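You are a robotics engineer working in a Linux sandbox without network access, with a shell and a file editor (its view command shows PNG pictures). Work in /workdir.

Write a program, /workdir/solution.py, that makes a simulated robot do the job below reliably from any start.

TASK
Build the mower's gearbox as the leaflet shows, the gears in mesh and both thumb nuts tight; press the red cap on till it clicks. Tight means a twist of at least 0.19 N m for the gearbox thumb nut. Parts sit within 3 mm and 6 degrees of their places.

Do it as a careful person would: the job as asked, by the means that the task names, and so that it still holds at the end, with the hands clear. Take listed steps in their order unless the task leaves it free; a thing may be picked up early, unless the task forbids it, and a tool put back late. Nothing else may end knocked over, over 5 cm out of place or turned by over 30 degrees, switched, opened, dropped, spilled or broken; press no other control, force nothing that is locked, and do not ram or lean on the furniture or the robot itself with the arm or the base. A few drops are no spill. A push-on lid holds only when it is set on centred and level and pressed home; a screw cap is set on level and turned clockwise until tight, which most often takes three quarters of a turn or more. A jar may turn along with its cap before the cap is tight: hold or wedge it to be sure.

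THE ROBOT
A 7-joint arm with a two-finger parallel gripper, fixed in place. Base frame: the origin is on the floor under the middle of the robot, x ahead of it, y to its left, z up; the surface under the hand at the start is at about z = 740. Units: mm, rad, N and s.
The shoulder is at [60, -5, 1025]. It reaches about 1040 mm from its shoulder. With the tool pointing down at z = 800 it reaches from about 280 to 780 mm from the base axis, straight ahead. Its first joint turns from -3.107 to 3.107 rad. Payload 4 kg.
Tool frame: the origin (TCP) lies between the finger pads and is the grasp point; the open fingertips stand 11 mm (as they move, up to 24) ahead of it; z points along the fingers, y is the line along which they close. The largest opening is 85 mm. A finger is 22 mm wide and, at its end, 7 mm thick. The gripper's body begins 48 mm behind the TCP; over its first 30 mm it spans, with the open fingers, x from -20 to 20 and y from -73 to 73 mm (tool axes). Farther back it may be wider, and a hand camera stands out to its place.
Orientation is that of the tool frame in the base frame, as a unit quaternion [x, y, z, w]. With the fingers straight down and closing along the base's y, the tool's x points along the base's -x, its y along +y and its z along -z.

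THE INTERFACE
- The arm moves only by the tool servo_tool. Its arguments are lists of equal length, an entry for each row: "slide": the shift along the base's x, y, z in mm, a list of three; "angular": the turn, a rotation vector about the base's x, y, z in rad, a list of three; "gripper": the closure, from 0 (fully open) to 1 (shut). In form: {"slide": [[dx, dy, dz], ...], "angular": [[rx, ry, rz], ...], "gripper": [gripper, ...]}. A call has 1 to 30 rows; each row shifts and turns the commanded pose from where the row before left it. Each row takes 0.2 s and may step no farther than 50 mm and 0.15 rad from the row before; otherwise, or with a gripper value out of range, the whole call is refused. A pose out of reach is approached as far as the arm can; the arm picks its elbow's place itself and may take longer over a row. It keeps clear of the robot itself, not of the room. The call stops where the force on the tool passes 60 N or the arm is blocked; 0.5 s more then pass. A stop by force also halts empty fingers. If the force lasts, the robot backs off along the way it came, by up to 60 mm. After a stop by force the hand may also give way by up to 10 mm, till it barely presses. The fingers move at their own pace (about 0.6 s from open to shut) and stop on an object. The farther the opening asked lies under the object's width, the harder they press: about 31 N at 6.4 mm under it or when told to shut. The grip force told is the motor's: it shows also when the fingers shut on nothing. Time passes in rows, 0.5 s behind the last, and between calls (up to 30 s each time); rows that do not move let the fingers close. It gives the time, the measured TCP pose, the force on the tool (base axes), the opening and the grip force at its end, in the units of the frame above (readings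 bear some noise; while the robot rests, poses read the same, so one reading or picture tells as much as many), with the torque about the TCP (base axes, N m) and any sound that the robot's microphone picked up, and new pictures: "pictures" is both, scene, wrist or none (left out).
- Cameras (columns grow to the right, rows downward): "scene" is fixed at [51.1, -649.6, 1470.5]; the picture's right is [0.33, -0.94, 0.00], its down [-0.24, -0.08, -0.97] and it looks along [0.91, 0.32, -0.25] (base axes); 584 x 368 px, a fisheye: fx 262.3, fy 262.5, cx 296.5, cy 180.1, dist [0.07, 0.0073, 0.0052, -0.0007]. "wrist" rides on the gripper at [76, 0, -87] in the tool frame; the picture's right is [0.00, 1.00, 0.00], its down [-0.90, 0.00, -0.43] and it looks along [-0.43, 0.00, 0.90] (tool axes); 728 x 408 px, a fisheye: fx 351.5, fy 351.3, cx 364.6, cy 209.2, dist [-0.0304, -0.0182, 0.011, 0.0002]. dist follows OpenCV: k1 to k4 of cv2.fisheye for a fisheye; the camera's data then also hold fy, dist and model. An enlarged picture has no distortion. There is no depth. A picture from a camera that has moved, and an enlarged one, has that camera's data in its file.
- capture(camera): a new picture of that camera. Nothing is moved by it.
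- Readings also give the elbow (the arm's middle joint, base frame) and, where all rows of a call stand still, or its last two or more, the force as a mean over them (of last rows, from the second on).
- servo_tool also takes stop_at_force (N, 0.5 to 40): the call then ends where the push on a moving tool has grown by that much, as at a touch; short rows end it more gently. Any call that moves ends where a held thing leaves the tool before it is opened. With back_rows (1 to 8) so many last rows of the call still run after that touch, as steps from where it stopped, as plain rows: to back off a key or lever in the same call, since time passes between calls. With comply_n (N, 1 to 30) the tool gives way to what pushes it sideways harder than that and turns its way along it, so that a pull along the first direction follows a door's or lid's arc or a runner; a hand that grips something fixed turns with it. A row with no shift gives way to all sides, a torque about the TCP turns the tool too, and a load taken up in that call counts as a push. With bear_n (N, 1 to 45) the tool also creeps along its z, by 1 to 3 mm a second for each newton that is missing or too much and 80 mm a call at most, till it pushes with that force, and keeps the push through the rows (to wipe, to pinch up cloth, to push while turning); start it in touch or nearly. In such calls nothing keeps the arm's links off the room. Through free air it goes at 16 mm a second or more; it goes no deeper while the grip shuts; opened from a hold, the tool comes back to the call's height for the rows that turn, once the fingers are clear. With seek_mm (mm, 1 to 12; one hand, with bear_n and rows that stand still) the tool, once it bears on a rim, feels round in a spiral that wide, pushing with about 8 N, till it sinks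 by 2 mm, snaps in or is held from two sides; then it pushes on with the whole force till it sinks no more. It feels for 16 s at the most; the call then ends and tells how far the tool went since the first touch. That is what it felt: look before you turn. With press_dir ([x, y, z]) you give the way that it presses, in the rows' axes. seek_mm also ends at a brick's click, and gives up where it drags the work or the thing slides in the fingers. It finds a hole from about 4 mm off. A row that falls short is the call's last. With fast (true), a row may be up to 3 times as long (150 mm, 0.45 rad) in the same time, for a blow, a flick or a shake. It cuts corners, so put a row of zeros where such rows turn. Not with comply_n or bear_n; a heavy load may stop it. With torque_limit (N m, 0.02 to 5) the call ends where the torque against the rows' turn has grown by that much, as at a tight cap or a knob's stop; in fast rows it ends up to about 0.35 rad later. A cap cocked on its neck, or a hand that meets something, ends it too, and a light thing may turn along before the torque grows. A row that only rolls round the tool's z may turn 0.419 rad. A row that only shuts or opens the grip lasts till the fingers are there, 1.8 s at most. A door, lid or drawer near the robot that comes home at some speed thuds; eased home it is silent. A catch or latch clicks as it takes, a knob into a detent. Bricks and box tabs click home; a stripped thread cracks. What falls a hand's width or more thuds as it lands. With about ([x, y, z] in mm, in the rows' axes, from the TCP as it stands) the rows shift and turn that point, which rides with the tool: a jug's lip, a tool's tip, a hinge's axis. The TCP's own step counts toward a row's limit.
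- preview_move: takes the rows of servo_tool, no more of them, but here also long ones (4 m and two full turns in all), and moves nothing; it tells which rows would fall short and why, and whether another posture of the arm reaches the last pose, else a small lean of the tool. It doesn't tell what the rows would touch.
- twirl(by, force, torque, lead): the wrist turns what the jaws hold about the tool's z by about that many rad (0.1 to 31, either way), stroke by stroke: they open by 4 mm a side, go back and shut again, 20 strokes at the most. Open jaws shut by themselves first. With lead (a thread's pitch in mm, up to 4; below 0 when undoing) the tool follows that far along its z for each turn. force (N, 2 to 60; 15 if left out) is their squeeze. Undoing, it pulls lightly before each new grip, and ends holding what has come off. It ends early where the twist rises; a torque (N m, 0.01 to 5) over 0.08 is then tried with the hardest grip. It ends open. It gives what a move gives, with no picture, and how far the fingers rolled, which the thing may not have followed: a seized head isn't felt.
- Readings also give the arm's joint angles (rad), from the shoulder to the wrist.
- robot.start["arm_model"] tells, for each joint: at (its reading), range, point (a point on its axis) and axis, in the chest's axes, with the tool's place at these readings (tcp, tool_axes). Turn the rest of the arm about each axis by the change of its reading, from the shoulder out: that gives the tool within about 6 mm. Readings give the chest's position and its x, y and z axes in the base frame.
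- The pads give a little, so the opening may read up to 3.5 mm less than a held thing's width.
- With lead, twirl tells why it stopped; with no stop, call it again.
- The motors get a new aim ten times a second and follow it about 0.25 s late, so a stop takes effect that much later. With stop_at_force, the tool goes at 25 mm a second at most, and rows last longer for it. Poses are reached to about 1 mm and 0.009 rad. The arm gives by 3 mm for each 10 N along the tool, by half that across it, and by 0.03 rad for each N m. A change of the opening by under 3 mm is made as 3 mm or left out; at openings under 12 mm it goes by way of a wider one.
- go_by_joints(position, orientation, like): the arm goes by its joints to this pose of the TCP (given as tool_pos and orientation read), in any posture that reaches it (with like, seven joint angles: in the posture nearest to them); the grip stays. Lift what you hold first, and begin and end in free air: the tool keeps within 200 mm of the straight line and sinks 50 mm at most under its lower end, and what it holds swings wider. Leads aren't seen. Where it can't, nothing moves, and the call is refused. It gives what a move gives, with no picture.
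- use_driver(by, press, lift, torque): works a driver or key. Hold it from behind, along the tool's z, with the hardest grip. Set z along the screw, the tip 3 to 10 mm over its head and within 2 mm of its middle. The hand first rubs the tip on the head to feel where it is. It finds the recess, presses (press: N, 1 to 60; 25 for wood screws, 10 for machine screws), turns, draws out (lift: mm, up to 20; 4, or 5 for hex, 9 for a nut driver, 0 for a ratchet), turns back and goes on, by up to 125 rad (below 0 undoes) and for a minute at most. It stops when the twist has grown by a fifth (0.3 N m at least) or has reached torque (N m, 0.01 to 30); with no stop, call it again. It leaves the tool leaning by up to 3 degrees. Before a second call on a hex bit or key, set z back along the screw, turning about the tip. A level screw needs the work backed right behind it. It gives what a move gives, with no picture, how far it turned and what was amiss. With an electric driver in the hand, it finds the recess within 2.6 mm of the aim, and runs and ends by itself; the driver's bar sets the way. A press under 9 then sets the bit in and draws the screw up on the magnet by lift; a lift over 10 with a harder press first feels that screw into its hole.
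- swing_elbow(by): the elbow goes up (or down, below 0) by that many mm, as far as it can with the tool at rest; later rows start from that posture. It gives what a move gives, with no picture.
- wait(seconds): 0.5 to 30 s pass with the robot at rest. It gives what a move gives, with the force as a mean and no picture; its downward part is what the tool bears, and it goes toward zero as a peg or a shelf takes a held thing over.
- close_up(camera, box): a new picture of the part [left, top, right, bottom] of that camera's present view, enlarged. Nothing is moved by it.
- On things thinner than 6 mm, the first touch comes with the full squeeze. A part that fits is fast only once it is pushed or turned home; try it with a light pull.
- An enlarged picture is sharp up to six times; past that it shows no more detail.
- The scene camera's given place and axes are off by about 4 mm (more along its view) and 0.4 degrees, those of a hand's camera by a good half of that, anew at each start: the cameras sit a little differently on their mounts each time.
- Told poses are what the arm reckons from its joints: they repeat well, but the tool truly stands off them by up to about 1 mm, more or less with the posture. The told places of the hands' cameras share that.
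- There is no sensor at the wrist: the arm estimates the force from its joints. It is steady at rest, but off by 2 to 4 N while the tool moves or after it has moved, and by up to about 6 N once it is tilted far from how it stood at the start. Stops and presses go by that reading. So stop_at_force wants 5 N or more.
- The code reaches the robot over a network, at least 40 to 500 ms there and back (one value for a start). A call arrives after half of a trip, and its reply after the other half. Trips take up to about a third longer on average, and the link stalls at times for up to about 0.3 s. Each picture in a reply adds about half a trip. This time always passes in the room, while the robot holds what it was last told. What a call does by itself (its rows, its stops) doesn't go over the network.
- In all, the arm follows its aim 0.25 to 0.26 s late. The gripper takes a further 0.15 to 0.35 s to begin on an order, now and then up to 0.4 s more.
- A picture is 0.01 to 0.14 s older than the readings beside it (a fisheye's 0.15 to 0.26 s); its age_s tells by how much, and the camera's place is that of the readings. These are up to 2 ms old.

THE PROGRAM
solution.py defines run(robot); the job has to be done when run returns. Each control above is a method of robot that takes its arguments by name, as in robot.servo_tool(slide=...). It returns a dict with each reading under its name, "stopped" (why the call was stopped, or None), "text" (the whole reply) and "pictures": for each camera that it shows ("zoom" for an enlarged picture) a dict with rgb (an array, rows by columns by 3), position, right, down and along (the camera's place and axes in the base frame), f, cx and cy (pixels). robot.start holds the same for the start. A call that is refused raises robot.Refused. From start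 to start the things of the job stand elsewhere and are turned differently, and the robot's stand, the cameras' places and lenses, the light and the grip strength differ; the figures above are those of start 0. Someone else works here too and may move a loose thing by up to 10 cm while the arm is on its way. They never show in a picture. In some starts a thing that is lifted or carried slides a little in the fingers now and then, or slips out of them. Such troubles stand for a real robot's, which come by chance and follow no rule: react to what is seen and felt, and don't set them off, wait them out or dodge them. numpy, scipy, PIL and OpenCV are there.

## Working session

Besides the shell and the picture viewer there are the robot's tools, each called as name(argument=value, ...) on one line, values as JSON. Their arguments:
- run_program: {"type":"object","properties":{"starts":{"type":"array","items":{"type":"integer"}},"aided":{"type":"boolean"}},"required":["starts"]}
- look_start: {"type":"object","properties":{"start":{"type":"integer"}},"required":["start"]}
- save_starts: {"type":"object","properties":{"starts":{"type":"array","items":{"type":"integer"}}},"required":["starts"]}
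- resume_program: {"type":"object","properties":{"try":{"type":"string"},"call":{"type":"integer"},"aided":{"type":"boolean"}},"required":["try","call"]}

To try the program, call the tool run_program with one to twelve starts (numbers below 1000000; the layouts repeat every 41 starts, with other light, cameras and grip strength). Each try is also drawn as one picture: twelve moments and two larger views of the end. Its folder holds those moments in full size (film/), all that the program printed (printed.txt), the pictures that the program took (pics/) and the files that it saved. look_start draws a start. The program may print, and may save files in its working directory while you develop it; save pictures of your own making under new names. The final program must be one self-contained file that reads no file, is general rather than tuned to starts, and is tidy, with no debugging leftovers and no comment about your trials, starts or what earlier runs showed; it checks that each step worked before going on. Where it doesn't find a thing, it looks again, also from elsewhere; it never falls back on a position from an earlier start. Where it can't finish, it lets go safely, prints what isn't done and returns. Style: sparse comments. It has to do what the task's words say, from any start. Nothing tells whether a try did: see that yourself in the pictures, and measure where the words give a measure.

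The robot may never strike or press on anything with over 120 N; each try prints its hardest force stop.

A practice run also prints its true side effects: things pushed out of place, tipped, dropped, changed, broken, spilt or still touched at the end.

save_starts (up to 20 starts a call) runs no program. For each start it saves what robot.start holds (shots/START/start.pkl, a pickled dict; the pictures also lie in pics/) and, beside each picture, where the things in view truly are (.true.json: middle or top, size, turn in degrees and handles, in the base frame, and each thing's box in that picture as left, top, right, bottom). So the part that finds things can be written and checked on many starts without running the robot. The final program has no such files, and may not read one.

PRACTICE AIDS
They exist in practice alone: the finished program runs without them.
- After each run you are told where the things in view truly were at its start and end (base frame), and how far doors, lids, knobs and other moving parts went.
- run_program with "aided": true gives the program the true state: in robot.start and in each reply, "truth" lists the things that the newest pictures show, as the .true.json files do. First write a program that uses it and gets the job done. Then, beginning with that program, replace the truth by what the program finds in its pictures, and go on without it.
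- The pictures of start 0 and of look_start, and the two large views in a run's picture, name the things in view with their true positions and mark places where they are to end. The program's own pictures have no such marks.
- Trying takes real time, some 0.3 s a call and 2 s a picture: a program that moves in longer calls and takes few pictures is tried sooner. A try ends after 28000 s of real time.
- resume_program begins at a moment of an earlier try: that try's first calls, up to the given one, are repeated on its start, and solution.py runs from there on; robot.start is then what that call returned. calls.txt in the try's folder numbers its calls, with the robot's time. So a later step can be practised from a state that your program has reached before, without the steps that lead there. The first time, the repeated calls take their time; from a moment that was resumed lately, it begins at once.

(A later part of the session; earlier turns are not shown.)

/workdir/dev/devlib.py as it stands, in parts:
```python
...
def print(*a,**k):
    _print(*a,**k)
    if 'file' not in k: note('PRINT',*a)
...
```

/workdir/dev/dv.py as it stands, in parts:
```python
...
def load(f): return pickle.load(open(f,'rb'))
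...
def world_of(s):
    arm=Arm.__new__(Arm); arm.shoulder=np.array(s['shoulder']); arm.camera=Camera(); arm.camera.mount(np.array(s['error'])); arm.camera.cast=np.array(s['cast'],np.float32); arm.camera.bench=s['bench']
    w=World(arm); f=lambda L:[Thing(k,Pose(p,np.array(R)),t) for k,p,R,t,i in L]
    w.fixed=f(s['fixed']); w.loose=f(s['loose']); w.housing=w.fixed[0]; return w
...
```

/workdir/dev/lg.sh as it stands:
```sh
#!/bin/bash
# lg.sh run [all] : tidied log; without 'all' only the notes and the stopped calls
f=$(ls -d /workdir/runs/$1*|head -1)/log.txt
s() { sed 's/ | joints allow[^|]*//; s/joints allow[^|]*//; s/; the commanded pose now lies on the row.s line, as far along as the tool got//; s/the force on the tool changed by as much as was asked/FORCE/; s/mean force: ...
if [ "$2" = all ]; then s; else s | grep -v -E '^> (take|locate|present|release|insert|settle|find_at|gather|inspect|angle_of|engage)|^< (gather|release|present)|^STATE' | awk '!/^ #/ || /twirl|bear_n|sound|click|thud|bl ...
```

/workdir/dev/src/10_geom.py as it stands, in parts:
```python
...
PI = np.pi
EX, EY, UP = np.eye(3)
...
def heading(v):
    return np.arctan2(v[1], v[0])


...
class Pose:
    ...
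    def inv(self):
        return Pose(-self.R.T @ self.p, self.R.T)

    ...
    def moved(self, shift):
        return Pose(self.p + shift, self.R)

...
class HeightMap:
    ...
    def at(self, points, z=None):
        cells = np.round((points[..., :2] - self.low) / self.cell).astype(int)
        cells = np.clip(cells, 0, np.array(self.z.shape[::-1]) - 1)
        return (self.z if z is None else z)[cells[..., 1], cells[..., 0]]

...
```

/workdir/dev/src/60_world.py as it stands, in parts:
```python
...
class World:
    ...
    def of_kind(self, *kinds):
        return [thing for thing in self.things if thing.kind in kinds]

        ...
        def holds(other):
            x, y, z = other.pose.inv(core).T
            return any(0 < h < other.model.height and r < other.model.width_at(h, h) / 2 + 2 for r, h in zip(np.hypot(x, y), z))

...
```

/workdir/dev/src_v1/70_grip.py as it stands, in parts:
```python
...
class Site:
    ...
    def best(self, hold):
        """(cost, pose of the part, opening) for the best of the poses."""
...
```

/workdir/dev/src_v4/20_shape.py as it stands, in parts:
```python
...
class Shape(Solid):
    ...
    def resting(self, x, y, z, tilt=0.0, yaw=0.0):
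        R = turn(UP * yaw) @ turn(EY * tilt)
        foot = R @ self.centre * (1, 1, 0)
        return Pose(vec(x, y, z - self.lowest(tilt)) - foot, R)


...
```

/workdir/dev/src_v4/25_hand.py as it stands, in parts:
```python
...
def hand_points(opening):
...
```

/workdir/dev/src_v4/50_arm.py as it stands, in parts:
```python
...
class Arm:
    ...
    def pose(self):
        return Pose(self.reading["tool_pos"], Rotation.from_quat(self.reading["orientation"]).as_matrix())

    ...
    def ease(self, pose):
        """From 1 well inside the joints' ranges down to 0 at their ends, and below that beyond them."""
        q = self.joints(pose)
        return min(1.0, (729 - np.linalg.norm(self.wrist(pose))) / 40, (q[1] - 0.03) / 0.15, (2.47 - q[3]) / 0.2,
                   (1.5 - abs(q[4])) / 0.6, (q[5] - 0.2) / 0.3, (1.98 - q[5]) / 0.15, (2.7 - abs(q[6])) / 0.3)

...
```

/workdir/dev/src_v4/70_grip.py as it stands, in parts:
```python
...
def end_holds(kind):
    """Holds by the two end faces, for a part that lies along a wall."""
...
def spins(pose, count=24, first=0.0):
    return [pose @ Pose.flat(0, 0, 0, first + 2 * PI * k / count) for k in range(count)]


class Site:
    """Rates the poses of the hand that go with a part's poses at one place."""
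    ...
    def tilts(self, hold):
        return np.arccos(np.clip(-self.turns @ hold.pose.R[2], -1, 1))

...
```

```bash
cd /workdir && cat dev/src/70_grip.py dev/src/75_hand.py dev/src/25_hand.py
```

```text
# ---------------------------------------------------------------- holding parts

# The stretches of each part's axis that the pads may take; the first one is for fitting it.
ZONES = {"bushing": [(14.2, 22), (1, 13)], "dowel pin": [(17, 28), (9, 19)], "plain shaft": [(54, 80), (28, 52)],
         "output shaft": [(28, 48.5), (2, 20)], "input shaft": [(50, 81), (2, 20)], "short spacer": [(1, 9)],
         "long spacer": [(6, 22)], "double gear": [(11, 24)], "bronze gear": [(11, 19)],
         "thumb nut": [(20, 32), (1, 18)], "pulley": [(1, 14)], "red cap": [(2, 12)], "cover": [(8, 24)] * 2}
HANDLE, HANDLE_WIDTHS = vec(90, 0, 0), (12.0, 70.0)
HOVER, RELEASE_GAP = 55.0, 3.5


class Lost(Failed):
    """A part is not where it was, or has left the fingers."""


class Hold:
    """A way to hold a part: its pose in the tool's axes, the point of it between the pads and its width there."""

    def __init__(self, pose, middle, width, cost=0.0):
        self.pose, self.middle, self.width, self.cost = pose, middle, width, cost

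    @property
    def lean(self):
        return np.arccos(np.clip(-self.pose.axis[2], -1, 1))


@lru_cache(maxsize=None)
def holds(kind, zone=0):
    z0, z1 = ZONES[kind][zone]
    middle, half = UP * (z0 + z1) / 2, (z1 - z0) / 2
    width = HANDLE_WIDTHS[zone] if kind == "cover" else MODELS[kind].width_at(z0 + 0.5, z1 - 0.5)
    depths = [half - 0.5] + [depth for depth in (8, 5, 3, 1.5, 0) if depth < half - 1.5]
    leans = np.radians([0] + [side * lean for lean in (5, 10, 15, 21, 28, 35, 42, *range(50, 150, 10)) for side in (1, -1)])
    tip, ways = fingertip(width), []
    for lean, x, depth in np.vstack([grid(leans, (0, 4, -4, 7, -7), depths), grid(leans, (8.9, -8.9), (2.2,))]):
        R = turn(EY * lean) @ DOWN
        pose = Pose(vec(x, 0, tip - depth) - R @ middle, R)
        px, _, pz = pose(UP * np.arange(z0 + 0.25, z1, 0.5)[:, None]).T
        contact = 0.5 * ramp(np.minimum(11 - abs(px), tip - pz), 0, 3).sum()
        if contact > 1.8:
            ways.append(Hold(pose, middle, width, 3 / (contact + 0.1) + 0.03 * abs(x) + 0.5 * zone))
    return ways


@lru_cache(maxsize=None)
def end_holds(kind):
    """Holds by the two end faces, for a part that lies along a wall."""
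    model, ways = MODELS[kind], []
    if model.height > FULL_OPENING - 5:
        return ways
    face = min(8, *(model.rz[model.rz[:, 1] == z, 0].max() for z in (0, model.height)))
    for side, x, depth in grid((1, -1), (0, 5, -5, 8.5, -8.5, 9.5, -9.5), (0.85, 0.3)):
        R = np.array([side * EY, side * UP, EX])
        pose = Pose(vec(x, 0, fingertip(model.height) - depth * face) - R @ model.centre, R)
        ways.append(Hold(pose, model.centre, model.height, 1.6 + 0.06 * abs(x) - 0.6 * depth))
    return ways


def spins(pose, count=24, first=0.0):
    return [pose @ Pose.flat(0, 0, 0, first + 2 * PI * k / count) for k in range(count)]


class Site:
    """Rates the poses of the hand that go with a part's poses at one place."""

    def __init__(self, world, thing, poses, taking=False):
        self.arm, self.poses = world.arm, poses
        self.gaps, self.misses = ((8, 4, 2.5), thing.misses) if taking else ((RELEASE_GAP,), ())
        self.clearance = Clearance(world.obstacles(thing), poses[0].p)
        self.itself = Clearance(thing.blocks if taking else [], thing.centre, thing.model.size / 2 + 15)
        self.turns = np.array([pose.R[2] for pose in poses])
        self.best = lru_cache(maxsize=None)(self.rate)

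    def tilts(self, hold):
        return np.arccos(np.clip(-self.turns @ hold.pose.R[2], -1, 1))

    def rate(self, hold):
        """(cost, pose of the part, opening) for the best of the poses."""
        best = (np.inf, None, None)
        for pose, tilt in zip(self.poses, self.tilts(hold)):
            tool = pose @ hold.pose.inv
            if tilt > 1.15 or tilt ** 2 > best[0]:
                continue
            ease = min(self.arm.ease(tool), self.arm.ease(tool.moved(UP * HOVER)))
            nearly_shut = tool(hand_points(round(hold.width + 5)))
            if ease < 0.08 or not self.itself(nearly_shut):
                continue
            cost = tilt ** 2 + 0.25 * (1 - ease) ** 2 + 0.3 * self.clearance.blocks_sight(tool(LENS), pose(hold.middle))
            cost += sum(np.linalg.norm(rotvec_of(tool.R @ R.T)) < 0.6 for R in self.misses)
            for gap in self.gaps:
                opening = min(hold.width + 2 * gap, FULL_OPENING)
                margin = self.clearance(np.vstack([nearly_shut, tool(hand_points(round(opening)))]))
                if margin and cost + 0.9 / margin + 0.5 / gap < best[0]:
                    best = (cost + 0.9 / margin + 0.5 / gap, pose, opening)
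        return best


class Plan:
    def __init__(self, cost, hold, start, opening, end):
        self.cost, self.hold, self.start, self.opening, self.end = cost, hold, start, opening, end


def plan_carry(ways, source, target):
    """The best way to take a part at one site and leave it at the other, or None."""
    best = Plan(np.inf, None, None, None, None)
    bounds = [hold.cost + source.tilts(hold).min() ** 2 + target.tilts(hold).min() ** 2 for hold in ways]
    for k in np.argsort(bounds):
        if bounds[k] + 0.35 > best.cost:
            break
        taking, start, opening = source.best(ways[k])
        if bounds[k] + taking < np.inf:
            leaving, end, _ = target.best(ways[k])
            if ways[k].cost + taking + leaving < best.cost:
                best = Plan(ways[k].cost + taking + leaving, ways[k], start, opening, end)
    return best if best.hold else None


def cheapest(plans):
    """The cheapest plan; earlier ones win when it is close."""
    return min(((plan.cost + 0.05 * k, k, plan) for k, plan in enumerate(plans) if plan), default=(None,))[-1]


class Gripper:
    """Takes parts, keeps track of them between the fingers, and lets them go."""

    def __init__(self, world):
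        self.world, self.arm, self.pilot = world, world.arm, world.pilot
        self.held = self.grip = self.zone = self.width = self.slide = self.origin = None
        self.middles = []

    @property
    def middle(self):
        """Where the camera sees the middle between the fingers, in the tool's axes."""
        return EY * np.median(self.middles or [0.0])

    @property
    def carried(self):
        return self.arm.pose @ self.grip

    @property
    def foot(self):
        """The point on the held part's bottom that lies under the fingers, in its own axes."""
        return self.zone * (1, 1, 0)

    @property
    def height(self):
        return self.carried(self.foot)[2]

    def check_held(self):
        """Notices a part that has left the fingers, or has slid till they hold a thinner stretch of it."""
        opening, model = self.arm.opening, self.held.model
        if opening > self.width - 2.5:
            return
        above = np.arange(self.zone[2], model.height) if self.held.kind in STOCK else ()
        thinner = [z for z in above if abs(model.width_at(z, z) - opening) < 2.5]
        if opening < 4 or not thinner:
            self.world.lost_at.append(self.carried.p)
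            kind, self.held = self.held.kind, None
            raise Lost(f"the {kind} slipped out of the fingers")
        slide = thinner[0] + 8 - self.zone[2]
        self.grip, self.zone, self.width = self.grip @ Pose(-UP * slide), self.zone + UP * slide, opening

    def move(self, pose, step=SLOW, **options):
        """Brings the held part to a pose."""
        self.arm.go(pose @ self.grip.inv, step, **options)
        self.check_held()

    def carry(self, pose):
        try:
            self.pilot.travel(pose @ self.grip.inv, load=self.grip(np.vstack(self.held.model.blocks)))
        finally:
            self.check_held()

    def locate(self, thing, views):
        others = self.world.others(thing)
        if score(views, thing.model, thing.pose, others)[1] < 0.3:
            return
        value, pose = search(views, thing.model, [thing.pose], patch(4, 1), 1.5, others, thing.freedom)
        if value < POSSIBLE:
            self.world.forget(thing)
            raise Lost(f"the {thing.kind} is no longer where it was")
        thing.pose = pose

    def take(self, thing, plan):
        arm, hold = self.arm, plan.hold
        axes = thing.pose.inv @ plan.start
        radius = min(0.5 * thing.model.size + 22, 100)

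        def grasp():
            return thing.pose @ axes @ hold.pose.moved(self.middle).inv

        thing.misses.append(grasp().R)
        thing.examined_as.clear()
        self.pilot.travel(grasp().moved(UP * HOVER), plan.opening)
        views = [arm.look(thing.centre, radius)]
        self.locate(thing, views)
        arm.go(grasp().moved(UP * (HOVER - 8)))
        arm.go(grasp(), 5.0, stop_at_force=8)
        if not arm.is_at(grasp(), 3.5):
            raise Lost(f"the fingers did not get down to the {thing.kind}")
        views.append(arm.look(thing.centre, radius))
        self.locate(thing, views[1:])
        freedom = np.maximum(thing.freedom, (0, 0, 0.5, 0, 0, 0))
        thing.pose = refine(views, thing.model, thing.pose, freedom, 1, self.world.others(thing))
        if np.linalg.norm(grasp().p - arm.pose.p) > 0.9:
            arm.go(grasp(), 2.0, stop_at_force=8)
        seen = arm.pose.inv @ thing.pose @ axes
        arm.set_opening(0)
        if not -4.5 < arm.opening - hold.width < 1.5:
            arm.set_opening(plan.opening)
            raise Lost(f"the fingers did not close on the {thing.kind} as they should")
        R = turn(EY * np.arctan2(np.cross(hold.pose.axis, seen.axis)[1], hold.pose.axis @ seen.axis)) @ hold.pose.R
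        self.grip, self.zone = Pose(seen(hold.middle) * (1, 0, 1) + self.middle - R @ hold.middle, R), hold.middle
        if thing.kind == "cover":
            self.grip, self.zone = self.grip @ axes.inv, axes(hold.middle)
        self.world.loose.remove(thing)
        self.held, self.width, self.slide, self.origin, thing.misses = thing, arm.opening, 0.0, self.carried, []
        self.move(self.carried.moved(UP * 25), 6.0)

    def sight(self, view):
        """Finds how the part sits between the fingers now; it may have slid down."""
        model, tool, grip = self.held.model, view.tool, self.grip
        pivot, others = grip(self.zone), self.world.fixed
        steps = grid(span(1, 0.5), span(0.5 if self.middles else 2.0, 0.5), np.arange(-1 - round(self.slide), 14, 0.5))
        shifts = steps[:, :2] @ tool.R[:, :2].T - steps[:, 2:] * UP
        values = match([view], model, tool @ grip, shifts, 1.0, others)[0]
        best = np.argmax(values - 0.04 * abs(steps[:, 0]) - 0.01 * abs(steps[:, 2]))

        def place(x):
            return tool @ grip.turned(x[3:], pivot).moved(x[:3])

        x, _ = fit([view], visible_edges(model, others), place, np.r_[shifts[best] @ tool.R, 0, 0, 0],
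                   (0.7, 0.5, 0.7, 0.004, 0.02, 0.004), (4, 3, 2, 2))
        self.grip, self.slide = tool.inv @ place(x), max(self.slide + steps[best, 2], 0)
        self.held.pose = place(x)
        self.middles.append(pivot[1] + x[1])

    def look_at_held(self):
        model = self.held.model
        self.sight(self.arm.look(self.carried(self.foot + UP * model.centre[2]), min(model.size / 2 + 15, 100)))

    def release(self):
        thing, self.held = self.held, None
        thing.pose = self.carried
        self.arm.set_opening(self.width + 2 + 2 * RELEASE_GAP)
        return thing

    def back_off(self):
        self.arm.follow([(pose, 8.0) for pose in self.pilot.rise(self.arm.pose, self.arm.pose.p[2] + 70)])

# ---------------------------------------------------------------- the hand

DOWN = np.diag([1.0, -1.0, -1.0])
LENS = vec(76, 0, -87)
SIGHT = unit(vec(-0.43, 0, 0.903))
FREE_SIGHT = 0.25  # a line of sight that passes well clear of the fingers, in rad from the tool's z
FULL_OPENING = 85.0


def facing(yaw, pitch=0.0):
    """Fingers down with the camera on the yaw side; pitch lifts the camera's side."""
    return turn(UP * yaw) @ DOWN @ turn(EY * pitch)


def fingertip(opening):
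    """How far the fingertips stand ahead of the TCP."""
    return np.sqrt(57.5 ** 2 - (opening / 2 - 5.7) ** 2) - 33.0


def finger_plates(opening):
    """One half of the gripper as (half width in x, outline in y and z)."""
    y, z = opening / 2, fingertip(opening)
    swing = 0.7 - np.arcsin((y - 5.7) / 57.5)
    ky, kz, _ = vec(30.6, -83.5, 0) + turn(UP * swing) @ vec(31.5, -3.7, 0)
    return [(8.0, [(y + 7, z - 6.5), (y + 13, z - 8), (y + 14.5, z - 40), (y + 7, z - 40)]),
            (11.0, [(y, z), (y + 7, z), (y + 7, z - 38), (y, z - 38)]),
            (13.5, [(y + 2, z - 40), (y + 14, z - 39), (y + 29, z - 46), (y + 31.5, z - 51), (ky + 6, kz + 1),
                    (ky + 3, kz - 6), (25, -85)]),
            (19.5, [(y + 2, z - 41), (y + 12, z - 40), (y + 14, z - 46), (20, -80), (7, -80)]),
            (20.0, [(0, -49), (18, -49), (43, -75), (43, -92), (0, -92)])]


def box_skin(x0, x1, y0, y1, z0, z1, step):
    limits = np.array([(x0, x1), (y0, y1), (z0, z1)], float)
    P = grid(*[np.linspace(a, b, int((b - a) / step) + 2) for a, b in limits])
    return P[(P[:, :, None] == limits).any((1, 2))]


BODY = np.vstack([box_skin(-60, -33, -19, 19, -125, -75, 8), box_skin(57, 105, -19, 19, -120, -76, 8),
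                  box_skin(30, 89, -53, 53, -168, -135, 10), ring(UP * -87, 30, 7)[0]]
                 + [ring(UP * z, 43 if z > -200 else 52, 8)[0] for z in (-90, -110, -140, -180, *range(-210, -380, -30))])


@lru_cache(maxsize=None)
def hand_points(opening):
    half = []
    for width, outline in finger_plates(opening):
        corners = np.array([(0, y, z) for y, z in outline + outline[:1]], float)
        edge = np.vstack([corners, polyline(corners, 4.0)[0]])
        half += [edge + EX * x for x in np.linspace(-width, width, int(width / 3) + 2)]
    half = np.vstack(half)
    return np.vstack([half, half * (1, -1, 1), BODY])


@lru_cache(maxsize=None)
def hand_widths(opening):
    table = np.zeros((260, 170), np.float32)
    for width, outline in finger_plates(opening):
        cv2.fillPoly(table, [np.round((np.array(outline) + (0, 100)) * 2).astype(np.int32)], width + 1)
    return cv2.dilate(table, np.ones((5, 5), np.uint8), anchor=(4, 2))


def hand_hides(points, opening):
    """Which points, given in the tool's axes, the gripper hides from its camera."""
    ray = points - LENS
    run = np.maximum(-ray[:, :1], 1e-3)
    xs = np.linspace(-20, 20, 21)
    share = (LENS[0] - xs) / run
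    rows = np.clip((LENS[2] + ray[:, 2:] * share + 100) * 2, 0, 259).astype(int)
    cols = np.minimum(np.abs(ray[:, 1:2]) * share * 2, 169).astype(int)
    return ((hand_widths(round(opening))[rows, cols] > np.abs(xs)) & (share < 1)).any(1)
```

```bash
cd /workdir && ls -d runs/*start21; for r in $(ls -d runs/*start21); do dev/lg.sh $(basename $r) all | awk '/===== 16/{f=1} f' | grep -E "thumb nut|=====|DROP" | grep -E "^<|====" | grep -v -E "hunt|gather|locate|inspect" | cut -c1-200 | head -24; done; grep -c dislodge runs/03[0-8]*/log.txt | grep -v ":0"
```

```text
runs/010_start21
runs/012_start21
runs/031_start21
===== 16 thumb nut t 1304.5
< put_aside False <thumb nut [ 75.1 91.5 752. ] tilt 79 trust 0.49> no truth 2s
< make_room False <thumb nut [ 75.1 91.5 752. ] tilt 79 trust 0.49> no truth 0s
< examine None <thumb nut [ 53. 106.8 751.8] tilt 79 trust 0.57> no truth 11s
< dislodge True <thumb nut [ 53. 106.8 751.8] tilt 79 trust 0.57> no truth 18s
< put_aside False <thumb nut [ 53.1 106.8 751.7] tilt 79 trust 0.62> no truth 2s
< make_room False <thumb nut [ 53.1 106.8 751.7] tilt 79 trust 0.62> no truth 0s
< examine None <thumb nut [ 22.9 115.2 751.8] tilt 79 trust 0.61> no truth 11s
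< dislodge True <thumb nut [ 22.9 115.2 751.8] tilt 79 trust 0.61> no truth 19s
< put_aside False <thumb nut [ 22.7 114.9 751.8] tilt 79 trust 0.59> no truth 2s
< make_room False <thumb nut [ 22.7 114.9 751.8] tilt 79 trust 0.59> no truth 0s
< examine None <thumb nut [ -6. 116.1 751.8] tilt 79 trust 0.65> no truth 12s
< dislodge True <thumb nut [ -6. 116.1 751.8] tilt 79 trust 0.65> no truth 21s
< take None <thumb nut [ -6.5 116. 752.1] tilt 79 trust 0.56> no truth 7s
< release <thumb nut [-160.5 -59.8 751.6] tilt 79 trust 0.56> 1s
< put_aside True <thumb nut [-160. -60. 751.8] tilt 79 trust 0.56> no truth 17s
< examine None <thumb nut [-157.4 -63.7 752. ] tilt 79 trust 0.70> no truth 10s
< take None <thumb nut [-157.4 -63.9 752.3] tilt 79 trust 0.66> no truth 8s
< release <thumb nut [-119.9 -159.6 752.3] tilt 79 trust 0.66> 1s
< put_aside True <thumb nut [-120. -160. 751.8] tilt 79 trust 0.66> no truth 22s
< examine None <thumb nut [-119.5 -159.6 751.8] tilt 78 trust 0.61> no truth 11s
< take None <thumb nut [-118.7 -158.9 751.6] tilt 80 trust 0.62> no truth 7s
< release <thumb nut [-199.9 -79.3 755.3] tilt 0 trust 0.62> 1s
< put_aside True <thumb nut [-200. -80. 756.] tilt 0 trust 0.62> no truth 15s
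runs/031_start21/log.txt:6
runs/031_start22/log.txt:66
runs/032_start22/log.txt:2
runs/033_start22/log.txt:70
runs/034_start11/log.txt:4
runs/034_start22/log.txt:2
runs/034_start6/log.txt:4
runs/036_start47/log.txt:2
runs/038_start52/log.txt:4sed: can't read /workdir/runs/010_start21/log.txt: No such file or directory
sed: can't read /workdir/runs/012_start21/log.txt: No such file or directory
```

```bash
cd /workdir && cat dev/dv.py | head -60; cat dev/src/55_motion.py; sed -n 1,128p dev/src/22_fixtures.py
```

```text
import glob,pickle,sys,time
for _f in sorted(glob.glob('/workdir/dev/src/*.py')): exec(compile(open(_f).read(),_f,'exec'))
np.set_printoptions(precision=2,suppress=True,linewidth=170)
def load(f): return pickle.load(open(f,'rb'))
def draw(view,P,col=(0,255,0),im=None,r=1):
    if im is None: im=np.ascontiguousarray((255*(view.rgb[:,:,::-1]/255)**0.8).astype(np.uint8))
    for u in view.project(P):
        if np.abs(u).max()<5000: cv2.circle(im,(int(u[0]*16),int(u[1]*16)),int(r*16),col,-1,cv2.LINE_AA,4)
    return im
def montage(ims,n,sz,out='/workdir/dev/a.png'):
    ims=[cv2.resize(i,(sz,int(sz*i.shape[0]/i.shape[1])),interpolation=cv2.INTER_AREA) for i in ims]
    while len(ims)%n: ims.append(ims[0]*0)
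    cv2.imwrite(out,np.vstack([np.hstack(ims[i:i+n]) for i in range(0,len(ims),n)]))

def oldview(f,cam):
    d=load(f); return View(d['pic'],cam,Pose(d['pos'],Rotation.from_quat(d['quat']).as_matrix()),d['w'])
def newview(f,cam):
    d=load(f+'.pkl'); p,R=d['told']
    v=View(dict(rgb=cv2.imread(f+'.png')[:,:,::-1],position=p,right=R[:,0],down=R[:,1],along=R[:,2],f=d['f'],cx=d['middle'][0],cy=d['middle'][1]),cam,Pose(*d['tool']),d['opening'])
    v.truth=d.get('truth'); return v
NAMES={'bronze bushing':'bushing','belt pulley':'pulley','gearbox thumb nut':'thumb nut','gearbox cover':'cover'}
class FakeArm:
    def __init__(s): s.camera=Camera()
def world_of(s):
    arm=Arm.__new__(Arm); arm.shoulder=np.array(s['shoulder']); arm.camera=Camera(); arm.camera.mount(np.array(s['error'])); arm.camera.cast=np.array(s['cast'],np.float32); arm.camera.bench=s['bench']
    w=World(arm); f=lambda L:[Thing(k,Pose(p,np.array(R)),t) for k,p,R,t,i in L]
    w.fixed=f(s['fixed']); w.loose=f(s['loose']); w.housing=w.fixed[0]; return w
def views_of(run,w,ids):
    V=[]
    for i in ids: V.append(newview('%s/v%03d'%(run,i),w.arm.camera)); V[-1].name=i
    return V
def crop(v,c,half,im=None,size=240):
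    u=v.project(c).astype(int); h=int(half*v.scale(c)); im=draw(v,c[:0].reshape(0,3)) if im is None else im
    im=cv2.copyMakeBorder(im,h+400,h+400,h+400,h+400,0); return cv2.resize(im[u[1]+400:u[1]+400+2*h,u[0]+400:u[0]+400+2*h],(size,size),interpolation=cv2.INTER_CUBIC)
def overlay(v,thing,others=(),col=(0,255,0),im=None,r=.6):
    P,T=visible_edges(thing.model,others)(v,thing.pose); return draw(v,thing.pose(P),col,im,r)

SIDES = vec(0, 0.8, -0.8, 1.6, -1.6, 2.3, -2.3)
SAFE_Z = 1060.0


class Clearance:
    """Tells how far points stay from the things round a place."""
    MARGINS = (1.0, 2.0, 4.0, 7.0, 11.0)

    def __init__(self, blocks, centre, half=330):
        self.map = HeightMap(blocks, centre - half, centre + half, 1.0, BENCH_Z)
        self.levels = [np.round(10 * self.map.grown(margin) + 9).astype(np.int16) for margin in self.MARGINS]

    def __call__(self, points):
        kept = 0.0
        for margin, heights in zip(self.MARGINS, self.levels):
            if (self.map.at(points, heights) > 10 * points[:, 2]).any():
                break
            kept = margin
        return kept

    def blocks_sight(self, eye, target):
        """1 if the target is hidden from the eye, 0.5 if the line of sight grazes something, else 0."""
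        ray = target + np.linspace(0.04, 1, 50)[:, None] * (eye - target)
        grazes = (self.map.at(ray, self.levels[-1]) > 10 * ray[:, 2]) & (ray[:, 2] > target[2] + 25)
        return max((self.map.at(ray) > ray[:, 2]).any(), 0.5 * grazes.any())


class Pilot:
    """Moves the hand over the things on the bench."""

    def __init__(self, arm, obstacles):
        self.arm, self.obstacles = arm, obstacles

    def rise(self, pose, height):
        heights = np.linspace(pose.p[2], height, int(max(height - pose.p[2], 0) / 30) + 2)[1:]
        return [self.arm.within_reach(pose.moved(UP * max(z - pose.p[2], 0))) for z in heights]

    def untwist(self):
        """Brings the arm back to its elbow-up posture; tells whether the hand had to leave its place for that."""
        arm = self.arm
        if abs(arm.reading["joint angles"][2]) > 0.25:
            arm.call("swing_elbow", by=150)
        if np.abs(arm.joints(arm.pose) - arm.reading["joint angles"]).max() < 0.9:
            return False
        arm.follow([(pose, FAST) for pose in self.rise(arm.pose, SAFE_Z)])
        roll = arm.joints(arm.pose)[6]
        pose = arm.within_reach(arm.pose @ Pose.flat(0, 0, 0, np.clip(roll, -2.4, 2.4) - roll))
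        with suppress(arm.robot.Refused):
            arm.call("go_by_joints", position=pose.p.tolist(), orientation=Rotation.from_matrix(pose.R).as_quat().tolist(),
                     like=arm.joints(pose).tolist())
        return True

    def route(self, target, opening, load):
        """The lowest clear way to the target: the poses up and across, and those down."""
        arm, start = self.arm, self.arm.pose
        room = HeightMap(self.obstacles(), arm.shoulder - 1400, arm.shoulder + 1400, 4.0, BENCH_Z)
        tops = room.grown(20) + 18
        openings = np.linspace(arm.opening, opening, int(abs(opening - arm.opening) / 30) + 2)
        points = np.vstack([hand_points(round(width))[::3] for width in openings] + [load])

        def plumb(pose):
            return any(np.linalg.norm((pose.p - end.p)[:2]) < 3 and np.allclose(pose.R, end.R, atol=0.02) for end in (start, target))

        def intrusion(pose):
            P = pose(points)
            return max(0.0, np.max(room.at(P, tops) - P[:, 2]))

        routes = []
        for height in np.arange(min(start.p[2], target.p[2]), max(1130, start.p[2] + 1), 35):
            up, down = self.rise(start, height), self.rise(target, height)
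            across = arm.swing(up[-1], down[-1])
            checked = [pose for pose in up + across + down if not plumb(pose)] + down[-1:] * int(np.ptp(openings) > 2)
            routes.append((sum(map(intrusion, checked)), up + across, down[::-1] + [target]))
            if routes[-1][0] == 0:
                break
        return min(routes, key=lambda route: route[0])[1:]

    def travel(self, target, opening=None, load=np.zeros((0, 3))):
        """Goes up, across and down to the target, and sets the opening before it goes down.
        load holds points of what is carried, in the tool's axes."""
        arm = self.arm
        self.untwist()
        for _ in range(3):
            across, down = self.route(target, arm.opening if opening is None else opening, load)
            stopped = arm.follow([(pose, FAST) for pose in across])
            if not stopped and not self.untwist() and arm.is_at(across[-1], 15):
                if opening is not None:
                    arm.set_opening(opening)
                stopped = arm.follow([(pose, SLOW if pose.p[2] < target.p[2] + 35 else 2 * SLOW) for pose in down], rest=2)
                if not stopped and arm.is_at(target, 8):
                    return
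            if stopped:
                break
        raise Failed(f"the hand did not get through ({stopped or 'out of reach'})")

    def view_from(self, target, distance, radius, yaws=None, slant=0.0, lowest=0.0, without=None):
        """Looks at the target from about that far, slanted so much from straight above."""
        arm = self.arm
        clearance = Clearance(self.obstacles(), target)
        screen = Clearance(self.obstacles(without), target) if without else None
        if yaws is None:
            yaws = arm.azimuth(target) + SIDES
        options = []
        for k, yaw in enumerate(yaws):
            for extra in (0, 0.15, -0.15, 0.3, -0.3, 0.45, 0.6, 0.8):
                for farther in (1, 1.25, 1.6, 2.2, 3):
                    pose = arm.viewpoint(target, distance * farther, yaw, FREE_SIGHT - slant + extra)
                    if arm.ease(pose) > 0.15 and pose.p[2] > lowest:
                        hidden = 1.5 * screen.blocks_sight(pose(LENS), target) if screen else 0
                        options.append((abs(extra) + 0.02 * k + farther + hidden, pose))
        for _, pose in sorted(options, key=lambda option: option[0]):
            if clearance(pose(hand_points(FULL_OPENING)) - 20 * UP) > 10:
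                self.travel(pose, FULL_OPENING)
                return arm.look(target, radius)
        raise Failed("no place to look from")

class Fixture(Solid):
    """A larger thing: convex blocks, edge lines, round edges (x, y, z, radius) and coloured lines."""
    slack = 0.0
    teeth = ()

    def __init__(self, blocks, lines, rounds=(), stripes=()):
        self.blocks, self.lines, self.rounds, self.stripes = blocks, lines, rounds, stripes
        low, high = np.vstack(blocks).min(0), np.vstack(blocks).max(0)
        self.centre, self.size = (low + high) / 2, np.linalg.norm(high - low)
        self.relief = HeightMap(blocks, low - 3, high + 3, 1.0, -1e3)
        self.core = cv2.erode(self.relief.z, np.ones((3, 3), np.uint8))
        self.bottom = low[2]

    def holds(self, q):
        return (q[..., 2] < self.relief.at(q, self.core) - 0.6) & (q[..., 2] > self.bottom)

    @lru_cache(maxsize=None)
    def all_edges(self, step):
        return join([polyline(line, step) for line in self.lines]
                    + [ring(vec(x, y, z), radius, step / 2) for x, y, z, radius in self.rounds])

    def edges(self, eye, step):
        P, T = self.all_edges(max(round(step), 1))
        show = ~self.hides(P, eye)
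        return P[show], T[show]

    def skin(self, eye, step):
        pieces = [(polyline(line, step)[0], COLOURS.index(colour)) for colour, line in self.stripes]
        P, colour = join([(P, np.full(len(P), colour)) for P, colour in pieces])
        show = ~self.hides(P, eye)
        return P[show], colour[show]


AXLES = (0.0, 60.0, 120.0, 180.0)
STUDS = (-47.0, 247.0)
DOWELS = ((40.0, -60.9), (195.0, 60.9))
STUD_Z = 840.0


def housing_model():
    outer, inner = rounded_box(-39, 239, -56.1, 56.1, 32), rounded_box(-33.9, 233.9, -50.95, 50.95, 27)
    plate = rounded_box(-72, 272, -74, 74, 6)
    walls = [prism(np.vstack([outer[[k - 1, k]], inner[[k - 1, k]]]), PLATE_Z, RIM_Z) for k in range(len(outer))]
    blocks = [prism(plate, BENCH_Z, PLATE_Z), prism(outer, PLATE_Z, FLOOR_Z)]
    blocks += [prism(rectangle(u - 1.5, u + 1.5, -59.3, -55), PLATE_Z, 820) for u in (80, 114, 148, 182)]
    blocks += [prism(circle(*at, 9.7), PLATE_Z, RIM_Z) for at in DOWELS]
    blocks += [prism(circle(u, 0, r), PLATE_Z, z) for u in STUDS for r, z in ((12, RIM_Z), (4, STUD_Z))]
    blocks += [prism(circle(u, v, 8), PLATE_Z, PLATE_Z + 7) for u in (-58, 258) for v in (-60, 60)]
    rounds = [(u, 0, FLOOR_Z, r) for u, r in zip(AXLES, (11.45, 7.4, 7.4, 11.45))]
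    rounds += [(*at, RIM_Z, r) for at in DOWELS for r in (4.03, 9.7)] + [(u, 0, RIM_Z, 12) for u in STUDS]
    return Fixture(walls + blocks, [loop(outer, RIM_Z), loop(inner, RIM_Z), loop(plate, PLATE_Z - 0.5)], rounds,
                   [("steel", loop((outer + inner) / 2, RIM_Z)), ("steel", loop(rectangle(-15, 215, -25, 25), FLOOR_Z))])


def cover_model():
    outline = np.array([(-60, 0), (-58.5, 6), (-30, 45.8), (-22.5, 52), (-13, 55.5), (195, 71), (200, 69.5), (230, 46),
                        (258.3, 6.3), (260, 0), (258.3, -6.3), (230, -46), (222.7, -51.7), (213, -55.5), (39.5, -71),
                        (-15, -55), (-22.7, -51.8), (-30, -45.8), (-58.5, -6)])
    handle = rectangle(84, 96, -35, 35)
    rounds = [(u, 0, 5, 6.45) for u in AXLES] + [(u, 0, 5, 4.56) for u in STUDS] + [(*at, 5, 4.2) for at in DOWELS]
    return Fixture([prism(outline, 0, 5), prism(handle, 5, 24)], [loop(outline, 5), loop(rectangle(85, 95, -34, 34), 24)], rounds,
                   [("green", loop((outline - (100, 0)) * (0.86, 0.7) + (100, 0), 5))])


RACK = ((0, 0), (42, 0))
RACK_TOP, RACK_DEPTH = 24.0, 16.0


def rack_model():
    outline = rectangle(-16, 188, -68, 24)
    rounds = [(x, 0, RACK_TOP, 6.3) for x in (0, 42, 98, 158)] + [(x, -48, RACK_TOP, 4.1) for x in (20, 70)]
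    return Fixture([prism(outline, 0, RACK_TOP)], [loop(outline, RACK_TOP)], rounds,
                   [("wood", loop(rectangle(-8, 180, -60, 16), RACK_TOP))])


def leaflet_model():
    width, lean, height = 210.0, 152.0, 262.0

    def frame(margin):
        k = margin / np.hypot(lean, height)
        return np.array([(x * (width - margin), t * lean, t * height) for x, t in ((-1, 1), (-1, k), (1, k), (1, 1))])

    strips = [np.vstack([grid((-width, width), (y,), (0, y / lean * height)) for y in (y0, y0 + lean / 19)])
              for y0 in np.arange(19) * lean / 19]
    stand = prism(rectangle(-width - 10, width + 10, 45, 200), 0, 6)
    model = Fixture(strips + [stand], [frame(0)], (), [("steel", frame(5)), ("bench", frame(0)[1:3] - 6 * EY)])
    model.core = model.core - 25
    return model


MODELS = {**SHAPES, "housing": housing_model(), "cover": cover_model(), "rack": rack_model(), "leaflet": leaflet_model()}


FLAT = vec(8, 8, 0.02, 2e-4, 2e-4, 0.3)
LYING = vec(6, 6, 0.5, 0.03, 0.03, 0.3)
FREE = vec(6, 6, 4, 0.2, 0.2, 0.3)


class Thing:
    def __init__(self, kind, pose, trust=1.0):
        self.kind, self.model, self.pose, self.trust = kind, MODELS[kind], pose, trust
        self.inspected = False
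        self.examined_as, self.misses = set(), []

    @property
    def centre(self):
        return self.pose(self.model.centre)

    @property
    def tilt(self):
        return np.arccos(np.clip(self.pose.axis[2], -1, 1))

    @property
    def freedom(self):
        """How freely its pose may be fitted: a part that lies may rest on something."""
        return FLAT if abs(self.pose.axis[2]) > 0.99 else LYING

    @property
    def blocks(self):
        return [self.pose(block) for block in self.model.blocks]

    def hides(self, points, eye):
        way, gap = unit(eye - points), self.centre - points
        near = np.linalg.norm(np.cross(gap, way), axis=1) < self.model.size / 2
        if near.any():
            near[near] = self.model.hides(self.pose.inv(points[near]), self.pose.inv(eye))
        return near
```

```bash
cd /workdir && cat dev/src/50_arm.py && cat > dev/t20.py <<'E'
exec(open('/workdir/dev/dv.py').read())
s=load('/workdir/runs/039_start62/state_16.pkl'); w=world_of(s)
H=w.housing.pose
print([(t.kind,H.inv(t.centre).round(0).tolist()) for t in w.things if t.kind not in ('bushing','dowel pin','plain shaft')])
print('leaflet',H.inv(w.of_kind('leaflet')[0].pose.p), np.degrees(w.of_kind('leaflet')[0].pose.yaw-H.yaw))
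nut=[t for t in w.loose if t.kind=='thumb nut' and H.inv(t.centre)[1]>0][0]
m=nut.model; print(m.rz)
ways=[hold for zone in range(2) for hold in holds('thumb nut',zone)]+end_holds('thumb nut')
for (u,v) in ((75,91.5),(53,107),(23,115),(120,120)):
  out=[]
  for yaw in np.radians(np.arange(0,360,30)):
    nut.pose=m.resting(*H((u,v,740))[:2],740,np.radians(79),H.yaw+yaw)
    src=Site(w,nut,spins(nut.pose,24,heading(nut.pose.R[2])),taking=True)
    c=sorted((src.best(h)[0]+h.cost,k) for k,h in enumerate(ways))
    out.append('%.1f'%c[0][0])
  print(u,v,out)
E
python dev/t20.py
```

```text
# ---------------------------------------------------------------- the arm

UPPER_ARM, FOREARM, WRIST_BACK = 420.8, 314.3, 310.0
FAST, SLOW = 45.0, 12.0


class Arm:
    def __init__(self, robot):
        self.robot = robot
        self.reading = robot.start
        self.shoulder = (np.array(robot.start["chest position"]) + robot.start["arm_model"]["point"][0]) * (1, 1, 0)
        self.shoulder[2] = robot.start["chest position"][2]
        self.lens = robot.start["pictures"]["wrist"]
        self.lens_at = self.pose.inv(self.lens["position"])
        self.camera = Camera()
        self.closure = 0.0
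        self.at_rest = True
        self.clicked = False

    @property
    def pose(self):
        return Pose(self.reading["tool_pos"], Rotation.from_quat(self.reading["orientation"]).as_matrix())

    @property
    def opening(self):
        return float(np.clip(self.reading["grip_width"], 0, FULL_OPENING))

    @property
    def force(self):
        return np.array(self.reading["wrist_force"])

    def azimuth(self, point):
        return heading(point - self.shoulder)

    def wrist(self, pose):
        return pose.p - WRIST_BACK * pose.axis - self.shoulder

    def joints(self, pose):
        """The elbow-up posture for a pose."""
        w = self.wrist(pose)
        d = np.clip(np.linalg.norm(w), 120, UPPER_ARM + FOREARM - 0.1)
        lift = np.arctan2(np.hypot(*w[:2]), w[2]) - np.arccos((UPPER_ARM ** 2 + d ** 2 - FOREARM ** 2) / (2 * UPPER_ARM * d))
        elbow = np.arccos((d ** 2 - UPPER_ARM ** 2 - FOREARM ** 2) / (2 * UPPER_ARM * FOREARM))
        M = (turn(UP * heading(w)) @ turn(EY * (lift + elbow))).T @ pose.R
        return vec(heading(w), lift, 0, elbow, -heading(M[:, 2]), np.arccos(np.clip(M[2, 2], -1, 1)),
                   np.arctan2(M[2, 1], M[2, 0]))

    def ease(self, pose):
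        """From 1 well inside the joints' ranges down to 0 at their ends, and below that beyond them."""
        q = self.joints(pose)
        return min(1.0, (729 - np.linalg.norm(self.wrist(pose))) / 40, (q[1] - 0.03) / 0.15, (2.47 - q[3]) / 0.2,
                   (1.5 - abs(q[4])) / 0.6, (q[5] - 0.2) / 0.3, (1.98 - q[5]) / 0.15, (2.7 - abs(q[6])) / 0.3)

    def within_reach(self, pose):
        """The pose, shifted towards or away from the robot as far as the arm needs."""
        outward = unit(self.wrist(pose) * (1, 1, 0))
        for _ in range(90):
            q = self.joints(pose)
            if np.linalg.norm(self.wrist(pose)) > 728 or q[5] > 1.98:
                pose = pose.moved(-4 * outward)
            elif q[1] < 0.06 or q[3] > 2.47:
                pose = pose.moved(4 * outward)
            else:
                break
        return pose

    def swing(self, start, end):
        """Poses from start to end round the robot, rolling the way that the last joint allows."""
        def split(pose):
            w = self.wrist(pose)
            R = turn(UP * -heading(w)) @ pose.R
            tilt = unit(np.cross(-UP, R[:, 2])) * np.arccos(np.clip(-R[2, 2], -1, 1))
            roll, last = heading((turn(-tilt) @ R)[:, 0]), self.joints(pose)[6]
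            return vec(np.hypot(*w[:2]), heading(w), w[2], last + wrap(roll - last), *tilt)

        a, b = split(start), split(end)
        change = np.abs(b - a)
        length = np.linalg.norm(change[:3] * (1, max(a[0], b[0]), 1)) + WRIST_BACK * np.linalg.norm(change[4:])
        poses = []
        for s in np.linspace(a, b, int(max(length / 40, (change[1] + change[3]) / 0.13)) + 2)[1:]:
            R = turn(UP * s[1]) @ turn(s[4:]) @ facing(s[3])
            poses.append(Pose(self.shoulder + polar(*s[:3]) + WRIST_BACK * R[:, 2], R))
        return poses

    def call(self, control, **arguments):
        self.reading = getattr(self.robot, control)(**arguments)
        self.at_rest = control == "wait"
        self.clicked |= any(sound in str(self.reading.get("heard")) for sound in ("click", "snap"))
        if control == "twirl":
            self.closure = 1 - self.opening / FULL_OPENING
        return self.reading["stopped"]

    def rows(self, rows, **options):
        """Runs (shift, turn) rows; gives the reason if they were stopped."""
        for first in range(0, len(rows), 30):
            part = rows[first:first + 30]
            stopped = self.call("servo_tool", slide=[np.asarray(r[0], float).tolist() for r in part],
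                                angular=[np.asarray(r[1], float).tolist() for r in part],
                                gripper=[self.closure] * len(part), **options)
            if stopped:
                return stopped
        return None

    @staticmethod
    def stretch(shift=(0, 0, 0), spin=(0, 0, 0), step=SLOW, swivel=0.14):
        shift, spin = np.array(shift, float), np.array(spin, float)
        n = int(max(np.linalg.norm(shift) / step, np.linalg.norm(spin) / swivel)) + 1
        return [(shift / n, spin / n)] * n

    def follow(self, legs, rest=0, **options):
        """Goes through (pose, step length) legs."""
        rows, last = [], self.pose
        for pose, step in legs:
            rows += self.stretch(pose.p - last.p, rotvec_of(pose.R @ last.R.T), step)
            last = pose
        stopped = self.rows(rows + self.stretch() * rest, **options)
        self.at_rest = rest > 0 and not stopped
        return stopped

    def go(self, pose, step=SLOW, **options):
        return self.follow([(pose, step)], **options)

    def shift(self, shift, step=SLOW, **options):
        return self.rows(self.stretch(shift, step=step), **options)

    def bear_down(self, force, **options):
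        return self.rows(self.stretch() * 8, bear_n=force, press_dir=[0, 0, -1], **options)

    def set_opening(self, opening):
        closure = float(np.clip(1 - opening / FULL_OPENING, 0, 1))
        if closure != self.closure:
            self.closure = closure
            self.at_rest = not self.rows(self.stretch() * 3)

    def is_at(self, pose, tolerance):
        return (np.linalg.norm(self.pose.p - pose.p) < tolerance
                and np.linalg.norm(rotvec_of(self.pose.R @ pose.R.T)) < 0.06)

    def viewpoint(self, target, distance, yaw, pitch):
        R = facing(yaw, pitch)
        return Pose(target - R @ (LENS + turn(EY * -FREE_SIGHT)[:, 2] * distance), R)

    def look(self, target, radius):
        """An enlarged picture of what lies within the radius of the target."""
        if not self.at_rest:
            self.call("wait", seconds=0.5)
        tool = self.pose
        x, y, z = (tool.inv(target) - LENS) @ np.array([EY, np.cross(SIGHT, EY), SIGHT]).T
        angle = np.arctan2(np.hypot(x, y), z)
        bent = angle * np.polyval([*self.lens["dist"][::-1], 1], angle ** 2)
        middle = unit(vec(x, y)) * bent * self.lens["f"] + (self.lens["cx"], self.lens["cy"])
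        size = vec(*self.lens["rgb"].shape[1::-1])
        half = np.clip(np.arctan2(radius, np.linalg.norm((x, y, z))) * self.lens["f"], 50, size / 2)
        middle = np.clip(middle, half, size - half)
        box = np.round([*(middle - half), *(middle + half)]).astype(int).tolist()
        picture = self.robot.close_up(camera="wrist", box=box)["pictures"]["zoom"]
        return View({**picture, "position": tool(self.lens_at)}, self.camera, tool, self.opening)
[('housing', [100.0, 0.0, 790.0]), ('leaflet', [103.0, 260.0, 871.0]), ('output shaft', [180.0, 0.0, 796.0]), ('input shaft', [0.0, 0.0, 810.0]), ('short spacer', [60.0, 0.0, 774.0]), ('long spacer', [120.0, 0.0, 781.0]), ('double gear', [60.0, 0.0, 791.0]), ('double gear', [120.0, 0.0, 804.0]), ('bronze gear', [180.0, 0.0, 814.0]), ('long spacer', [60.0, 0.0, 814.0]), ('short spacer', [120.0, 0.0, 820.0]), ('cover', [100.0, 0.0, 838.0]), ('rack', [429.0, -46.0, 752.0]), ('pulley', [402.0, 169.0, 749.0]), ('thumb nut', [75.0, 92.0, 752.0]), ('thumb nut', [-303.0, -203.0, 752.0]), ('red cap', [329.0, 41.0, 746.0])]
leaflet [104.38 160.32 740.  ] 0.9597386947985551
[[ 5.35  0.  ]
 [ 8.47  0.  ]
 [ 8.96  0.5 ]
 [ 8.96 20.  ]
 [12.7  20.  ]
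 [12.7  30.9 ]
 [11.65 32.  ]
 [ 0.   32.  ]
 [ 0.   18.  ]
 [ 4.27 18.  ]
 [ 4.27  1.1 ]]
75 91.5 ['inf', 'inf', 'inf', '0.6', '0.8', 'inf', 'inf', 'inf', 'inf', '1.1', '1.5', 'inf']
53 107 ['inf', 'inf', '0.5', '0.4', '0.5', 'inf', 'inf', 'inf', '1.3', '0.4', '0.9', 'inf']
23 115 ['inf', '1.1', '0.5', '0.4', '0.4', '0.7', 'inf', '1.6', '0.7', '0.4', '0.6', '1.2']
120 120 ['inf', '1.5', '0.7', '0.4', '0.5', '0.9', 'inf', '2.2', '0.9', '0.6', '0.7', '1.4']
```

```bash
cd /workdir && cat > dev/t21.py <<'E'
exec(open('/workdir/dev/dv.py').read())
s=load('/workdir/runs/039_start62/state_16.pkl'); w=world_of(s)
H=w.housing.pose
nut=[t for t in w.loose if t.kind=='thumb nut' and H.inv(t.centre)[1]>0][0]
m=nut.model
u,v=120,120
for yaw in (0,PI):
    nut.pose=m.resting(*H((u,v,740))[:2],740,np.radians(79),H.yaw+yaw)
    print('axis',H.R.T@nut.pose.axis, H.inv(nut.centre))
    src=Site(w,nut,spins(nut.pose,24,heading(nut.pose.R[2])),taking=True)
    for h in holds('thumb nut',0):
        if abs(h.pose(h.middle)[0])>0.1 or not 1.2<h.lean<1.5: continue
        for pose,tilt in zip(src.poses,src.tilts(h)):
            if tilt>0.1: continue
            tool=pose@h.pose.inv
            P=tool(hand_points(round(h.width+5)))
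            bad=src.clearance.map.at(P,src.clearance.levels[0])>10*P[:,2]
            print(round(np.degrees(h.lean)),'tilt %.2f'%tilt,'ease %.2f %.2f'%(w.arm.ease(tool),w.arm.ease(tool.moved(UP*55))),'itself',src.itself(P),'clear',src.clearance(P),H.inv(P[bad])[:2].round(0).tolist(),tool.inv(P[bad])[:2].round(0).tolist())
E
python dev/t21.py | head -30
```

```text
axis [0.98 0.   0.19] [120.   120.   751.75]
80 tilt 0.02 ease 0.68 0.51 itself 1.0 clear 0.0 [[142.0, 67.0, 813.0], [142.0, 66.0, 817.0]] [[-14.0, -53.0, -41.0], [-14.0, -54.0, -45.0]]
80 tilt 0.02 ease 0.67 0.50 itself 1.0 clear 0.0 [[142.0, 67.0, 816.0], [142.0, 66.0, 820.0]] [[-14.0, -53.0, -41.0], [-13.0, -54.0, -45.0]]
80 tilt 0.02 ease 0.67 0.49 itself 1.0 clear 0.0 [[142.0, 67.0, 817.0], [142.0, 66.0, 821.0]] [[-14.0, -53.0, -41.0], [-13.0, -54.0, -45.0]]
80 tilt 0.02 ease 0.68 0.51 itself 1.0 clear 0.0 [[115.0, 66.0, 817.0], [115.0, 64.0, 820.0]] [[-13.0, 54.0, -45.0], [-14.0, 56.0, -48.0]]
80 tilt 0.02 ease 0.67 0.50 itself 1.0 clear 0.0 [[115.0, 66.0, 819.0], [115.0, 64.0, 823.0]] [[-14.0, 54.0, -45.0], [-14.0, 56.0, -48.0]]
80 tilt 0.02 ease 0.67 0.49 itself 1.0 clear 0.0 [[115.0, 66.0, 821.0], [115.0, 64.0, 824.0]] [[-14.0, 54.0, -45.0], [-14.0, 56.0, -48.0]]
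axis [-0.98  0.    0.19] [120.   120.   751.75]
80 tilt 0.02 ease 0.69 0.52 itself 1.0 clear 0.0 [[98.0, 64.0, 821.0], [98.0, 62.0, 825.0]] [[-14.0, 56.0, -48.0], [-14.0, 58.0, -52.0]]
80 tilt 0.02 ease 0.68 0.51 itself 1.0 clear 0.0 [[98.0, 64.0, 823.0], [98.0, 62.0, 827.0]] [[-14.0, 56.0, -48.0], [-14.0, 58.0, -52.0]]
80 tilt 0.02 ease 0.68 0.51 itself 1.0 clear 0.0 [[98.0, 64.0, 825.0], [98.0, 62.0, 829.0]] [[-13.0, 56.0, -48.0], [-14.0, 58.0, -52.0]]
80 tilt 0.02 ease 0.69 0.52 itself 1.0 clear 0.0 [[125.0, 66.0, 817.0], [125.0, 64.0, 820.0]] [[-13.0, -54.0, -45.0], [-14.0, -56.0, -48.0]]
80 tilt 0.02 ease 0.68 0.51 itself 1.0 clear 0.0 [[125.0, 66.0, 819.0], [125.0, 64.0, 823.0]] [[-13.0, -54.0, -45.0], [-14.0, -56.0, -48.0]]
80 tilt 0.02 ease 0.68 0.51 itself 1.0 clear 0.0 [[125.0, 66.0, 821.0], [125.0, 64.0, 824.0]] [[-13.0, -54.0, -45.0], [-14.0, -56.0, -48.0]]
```

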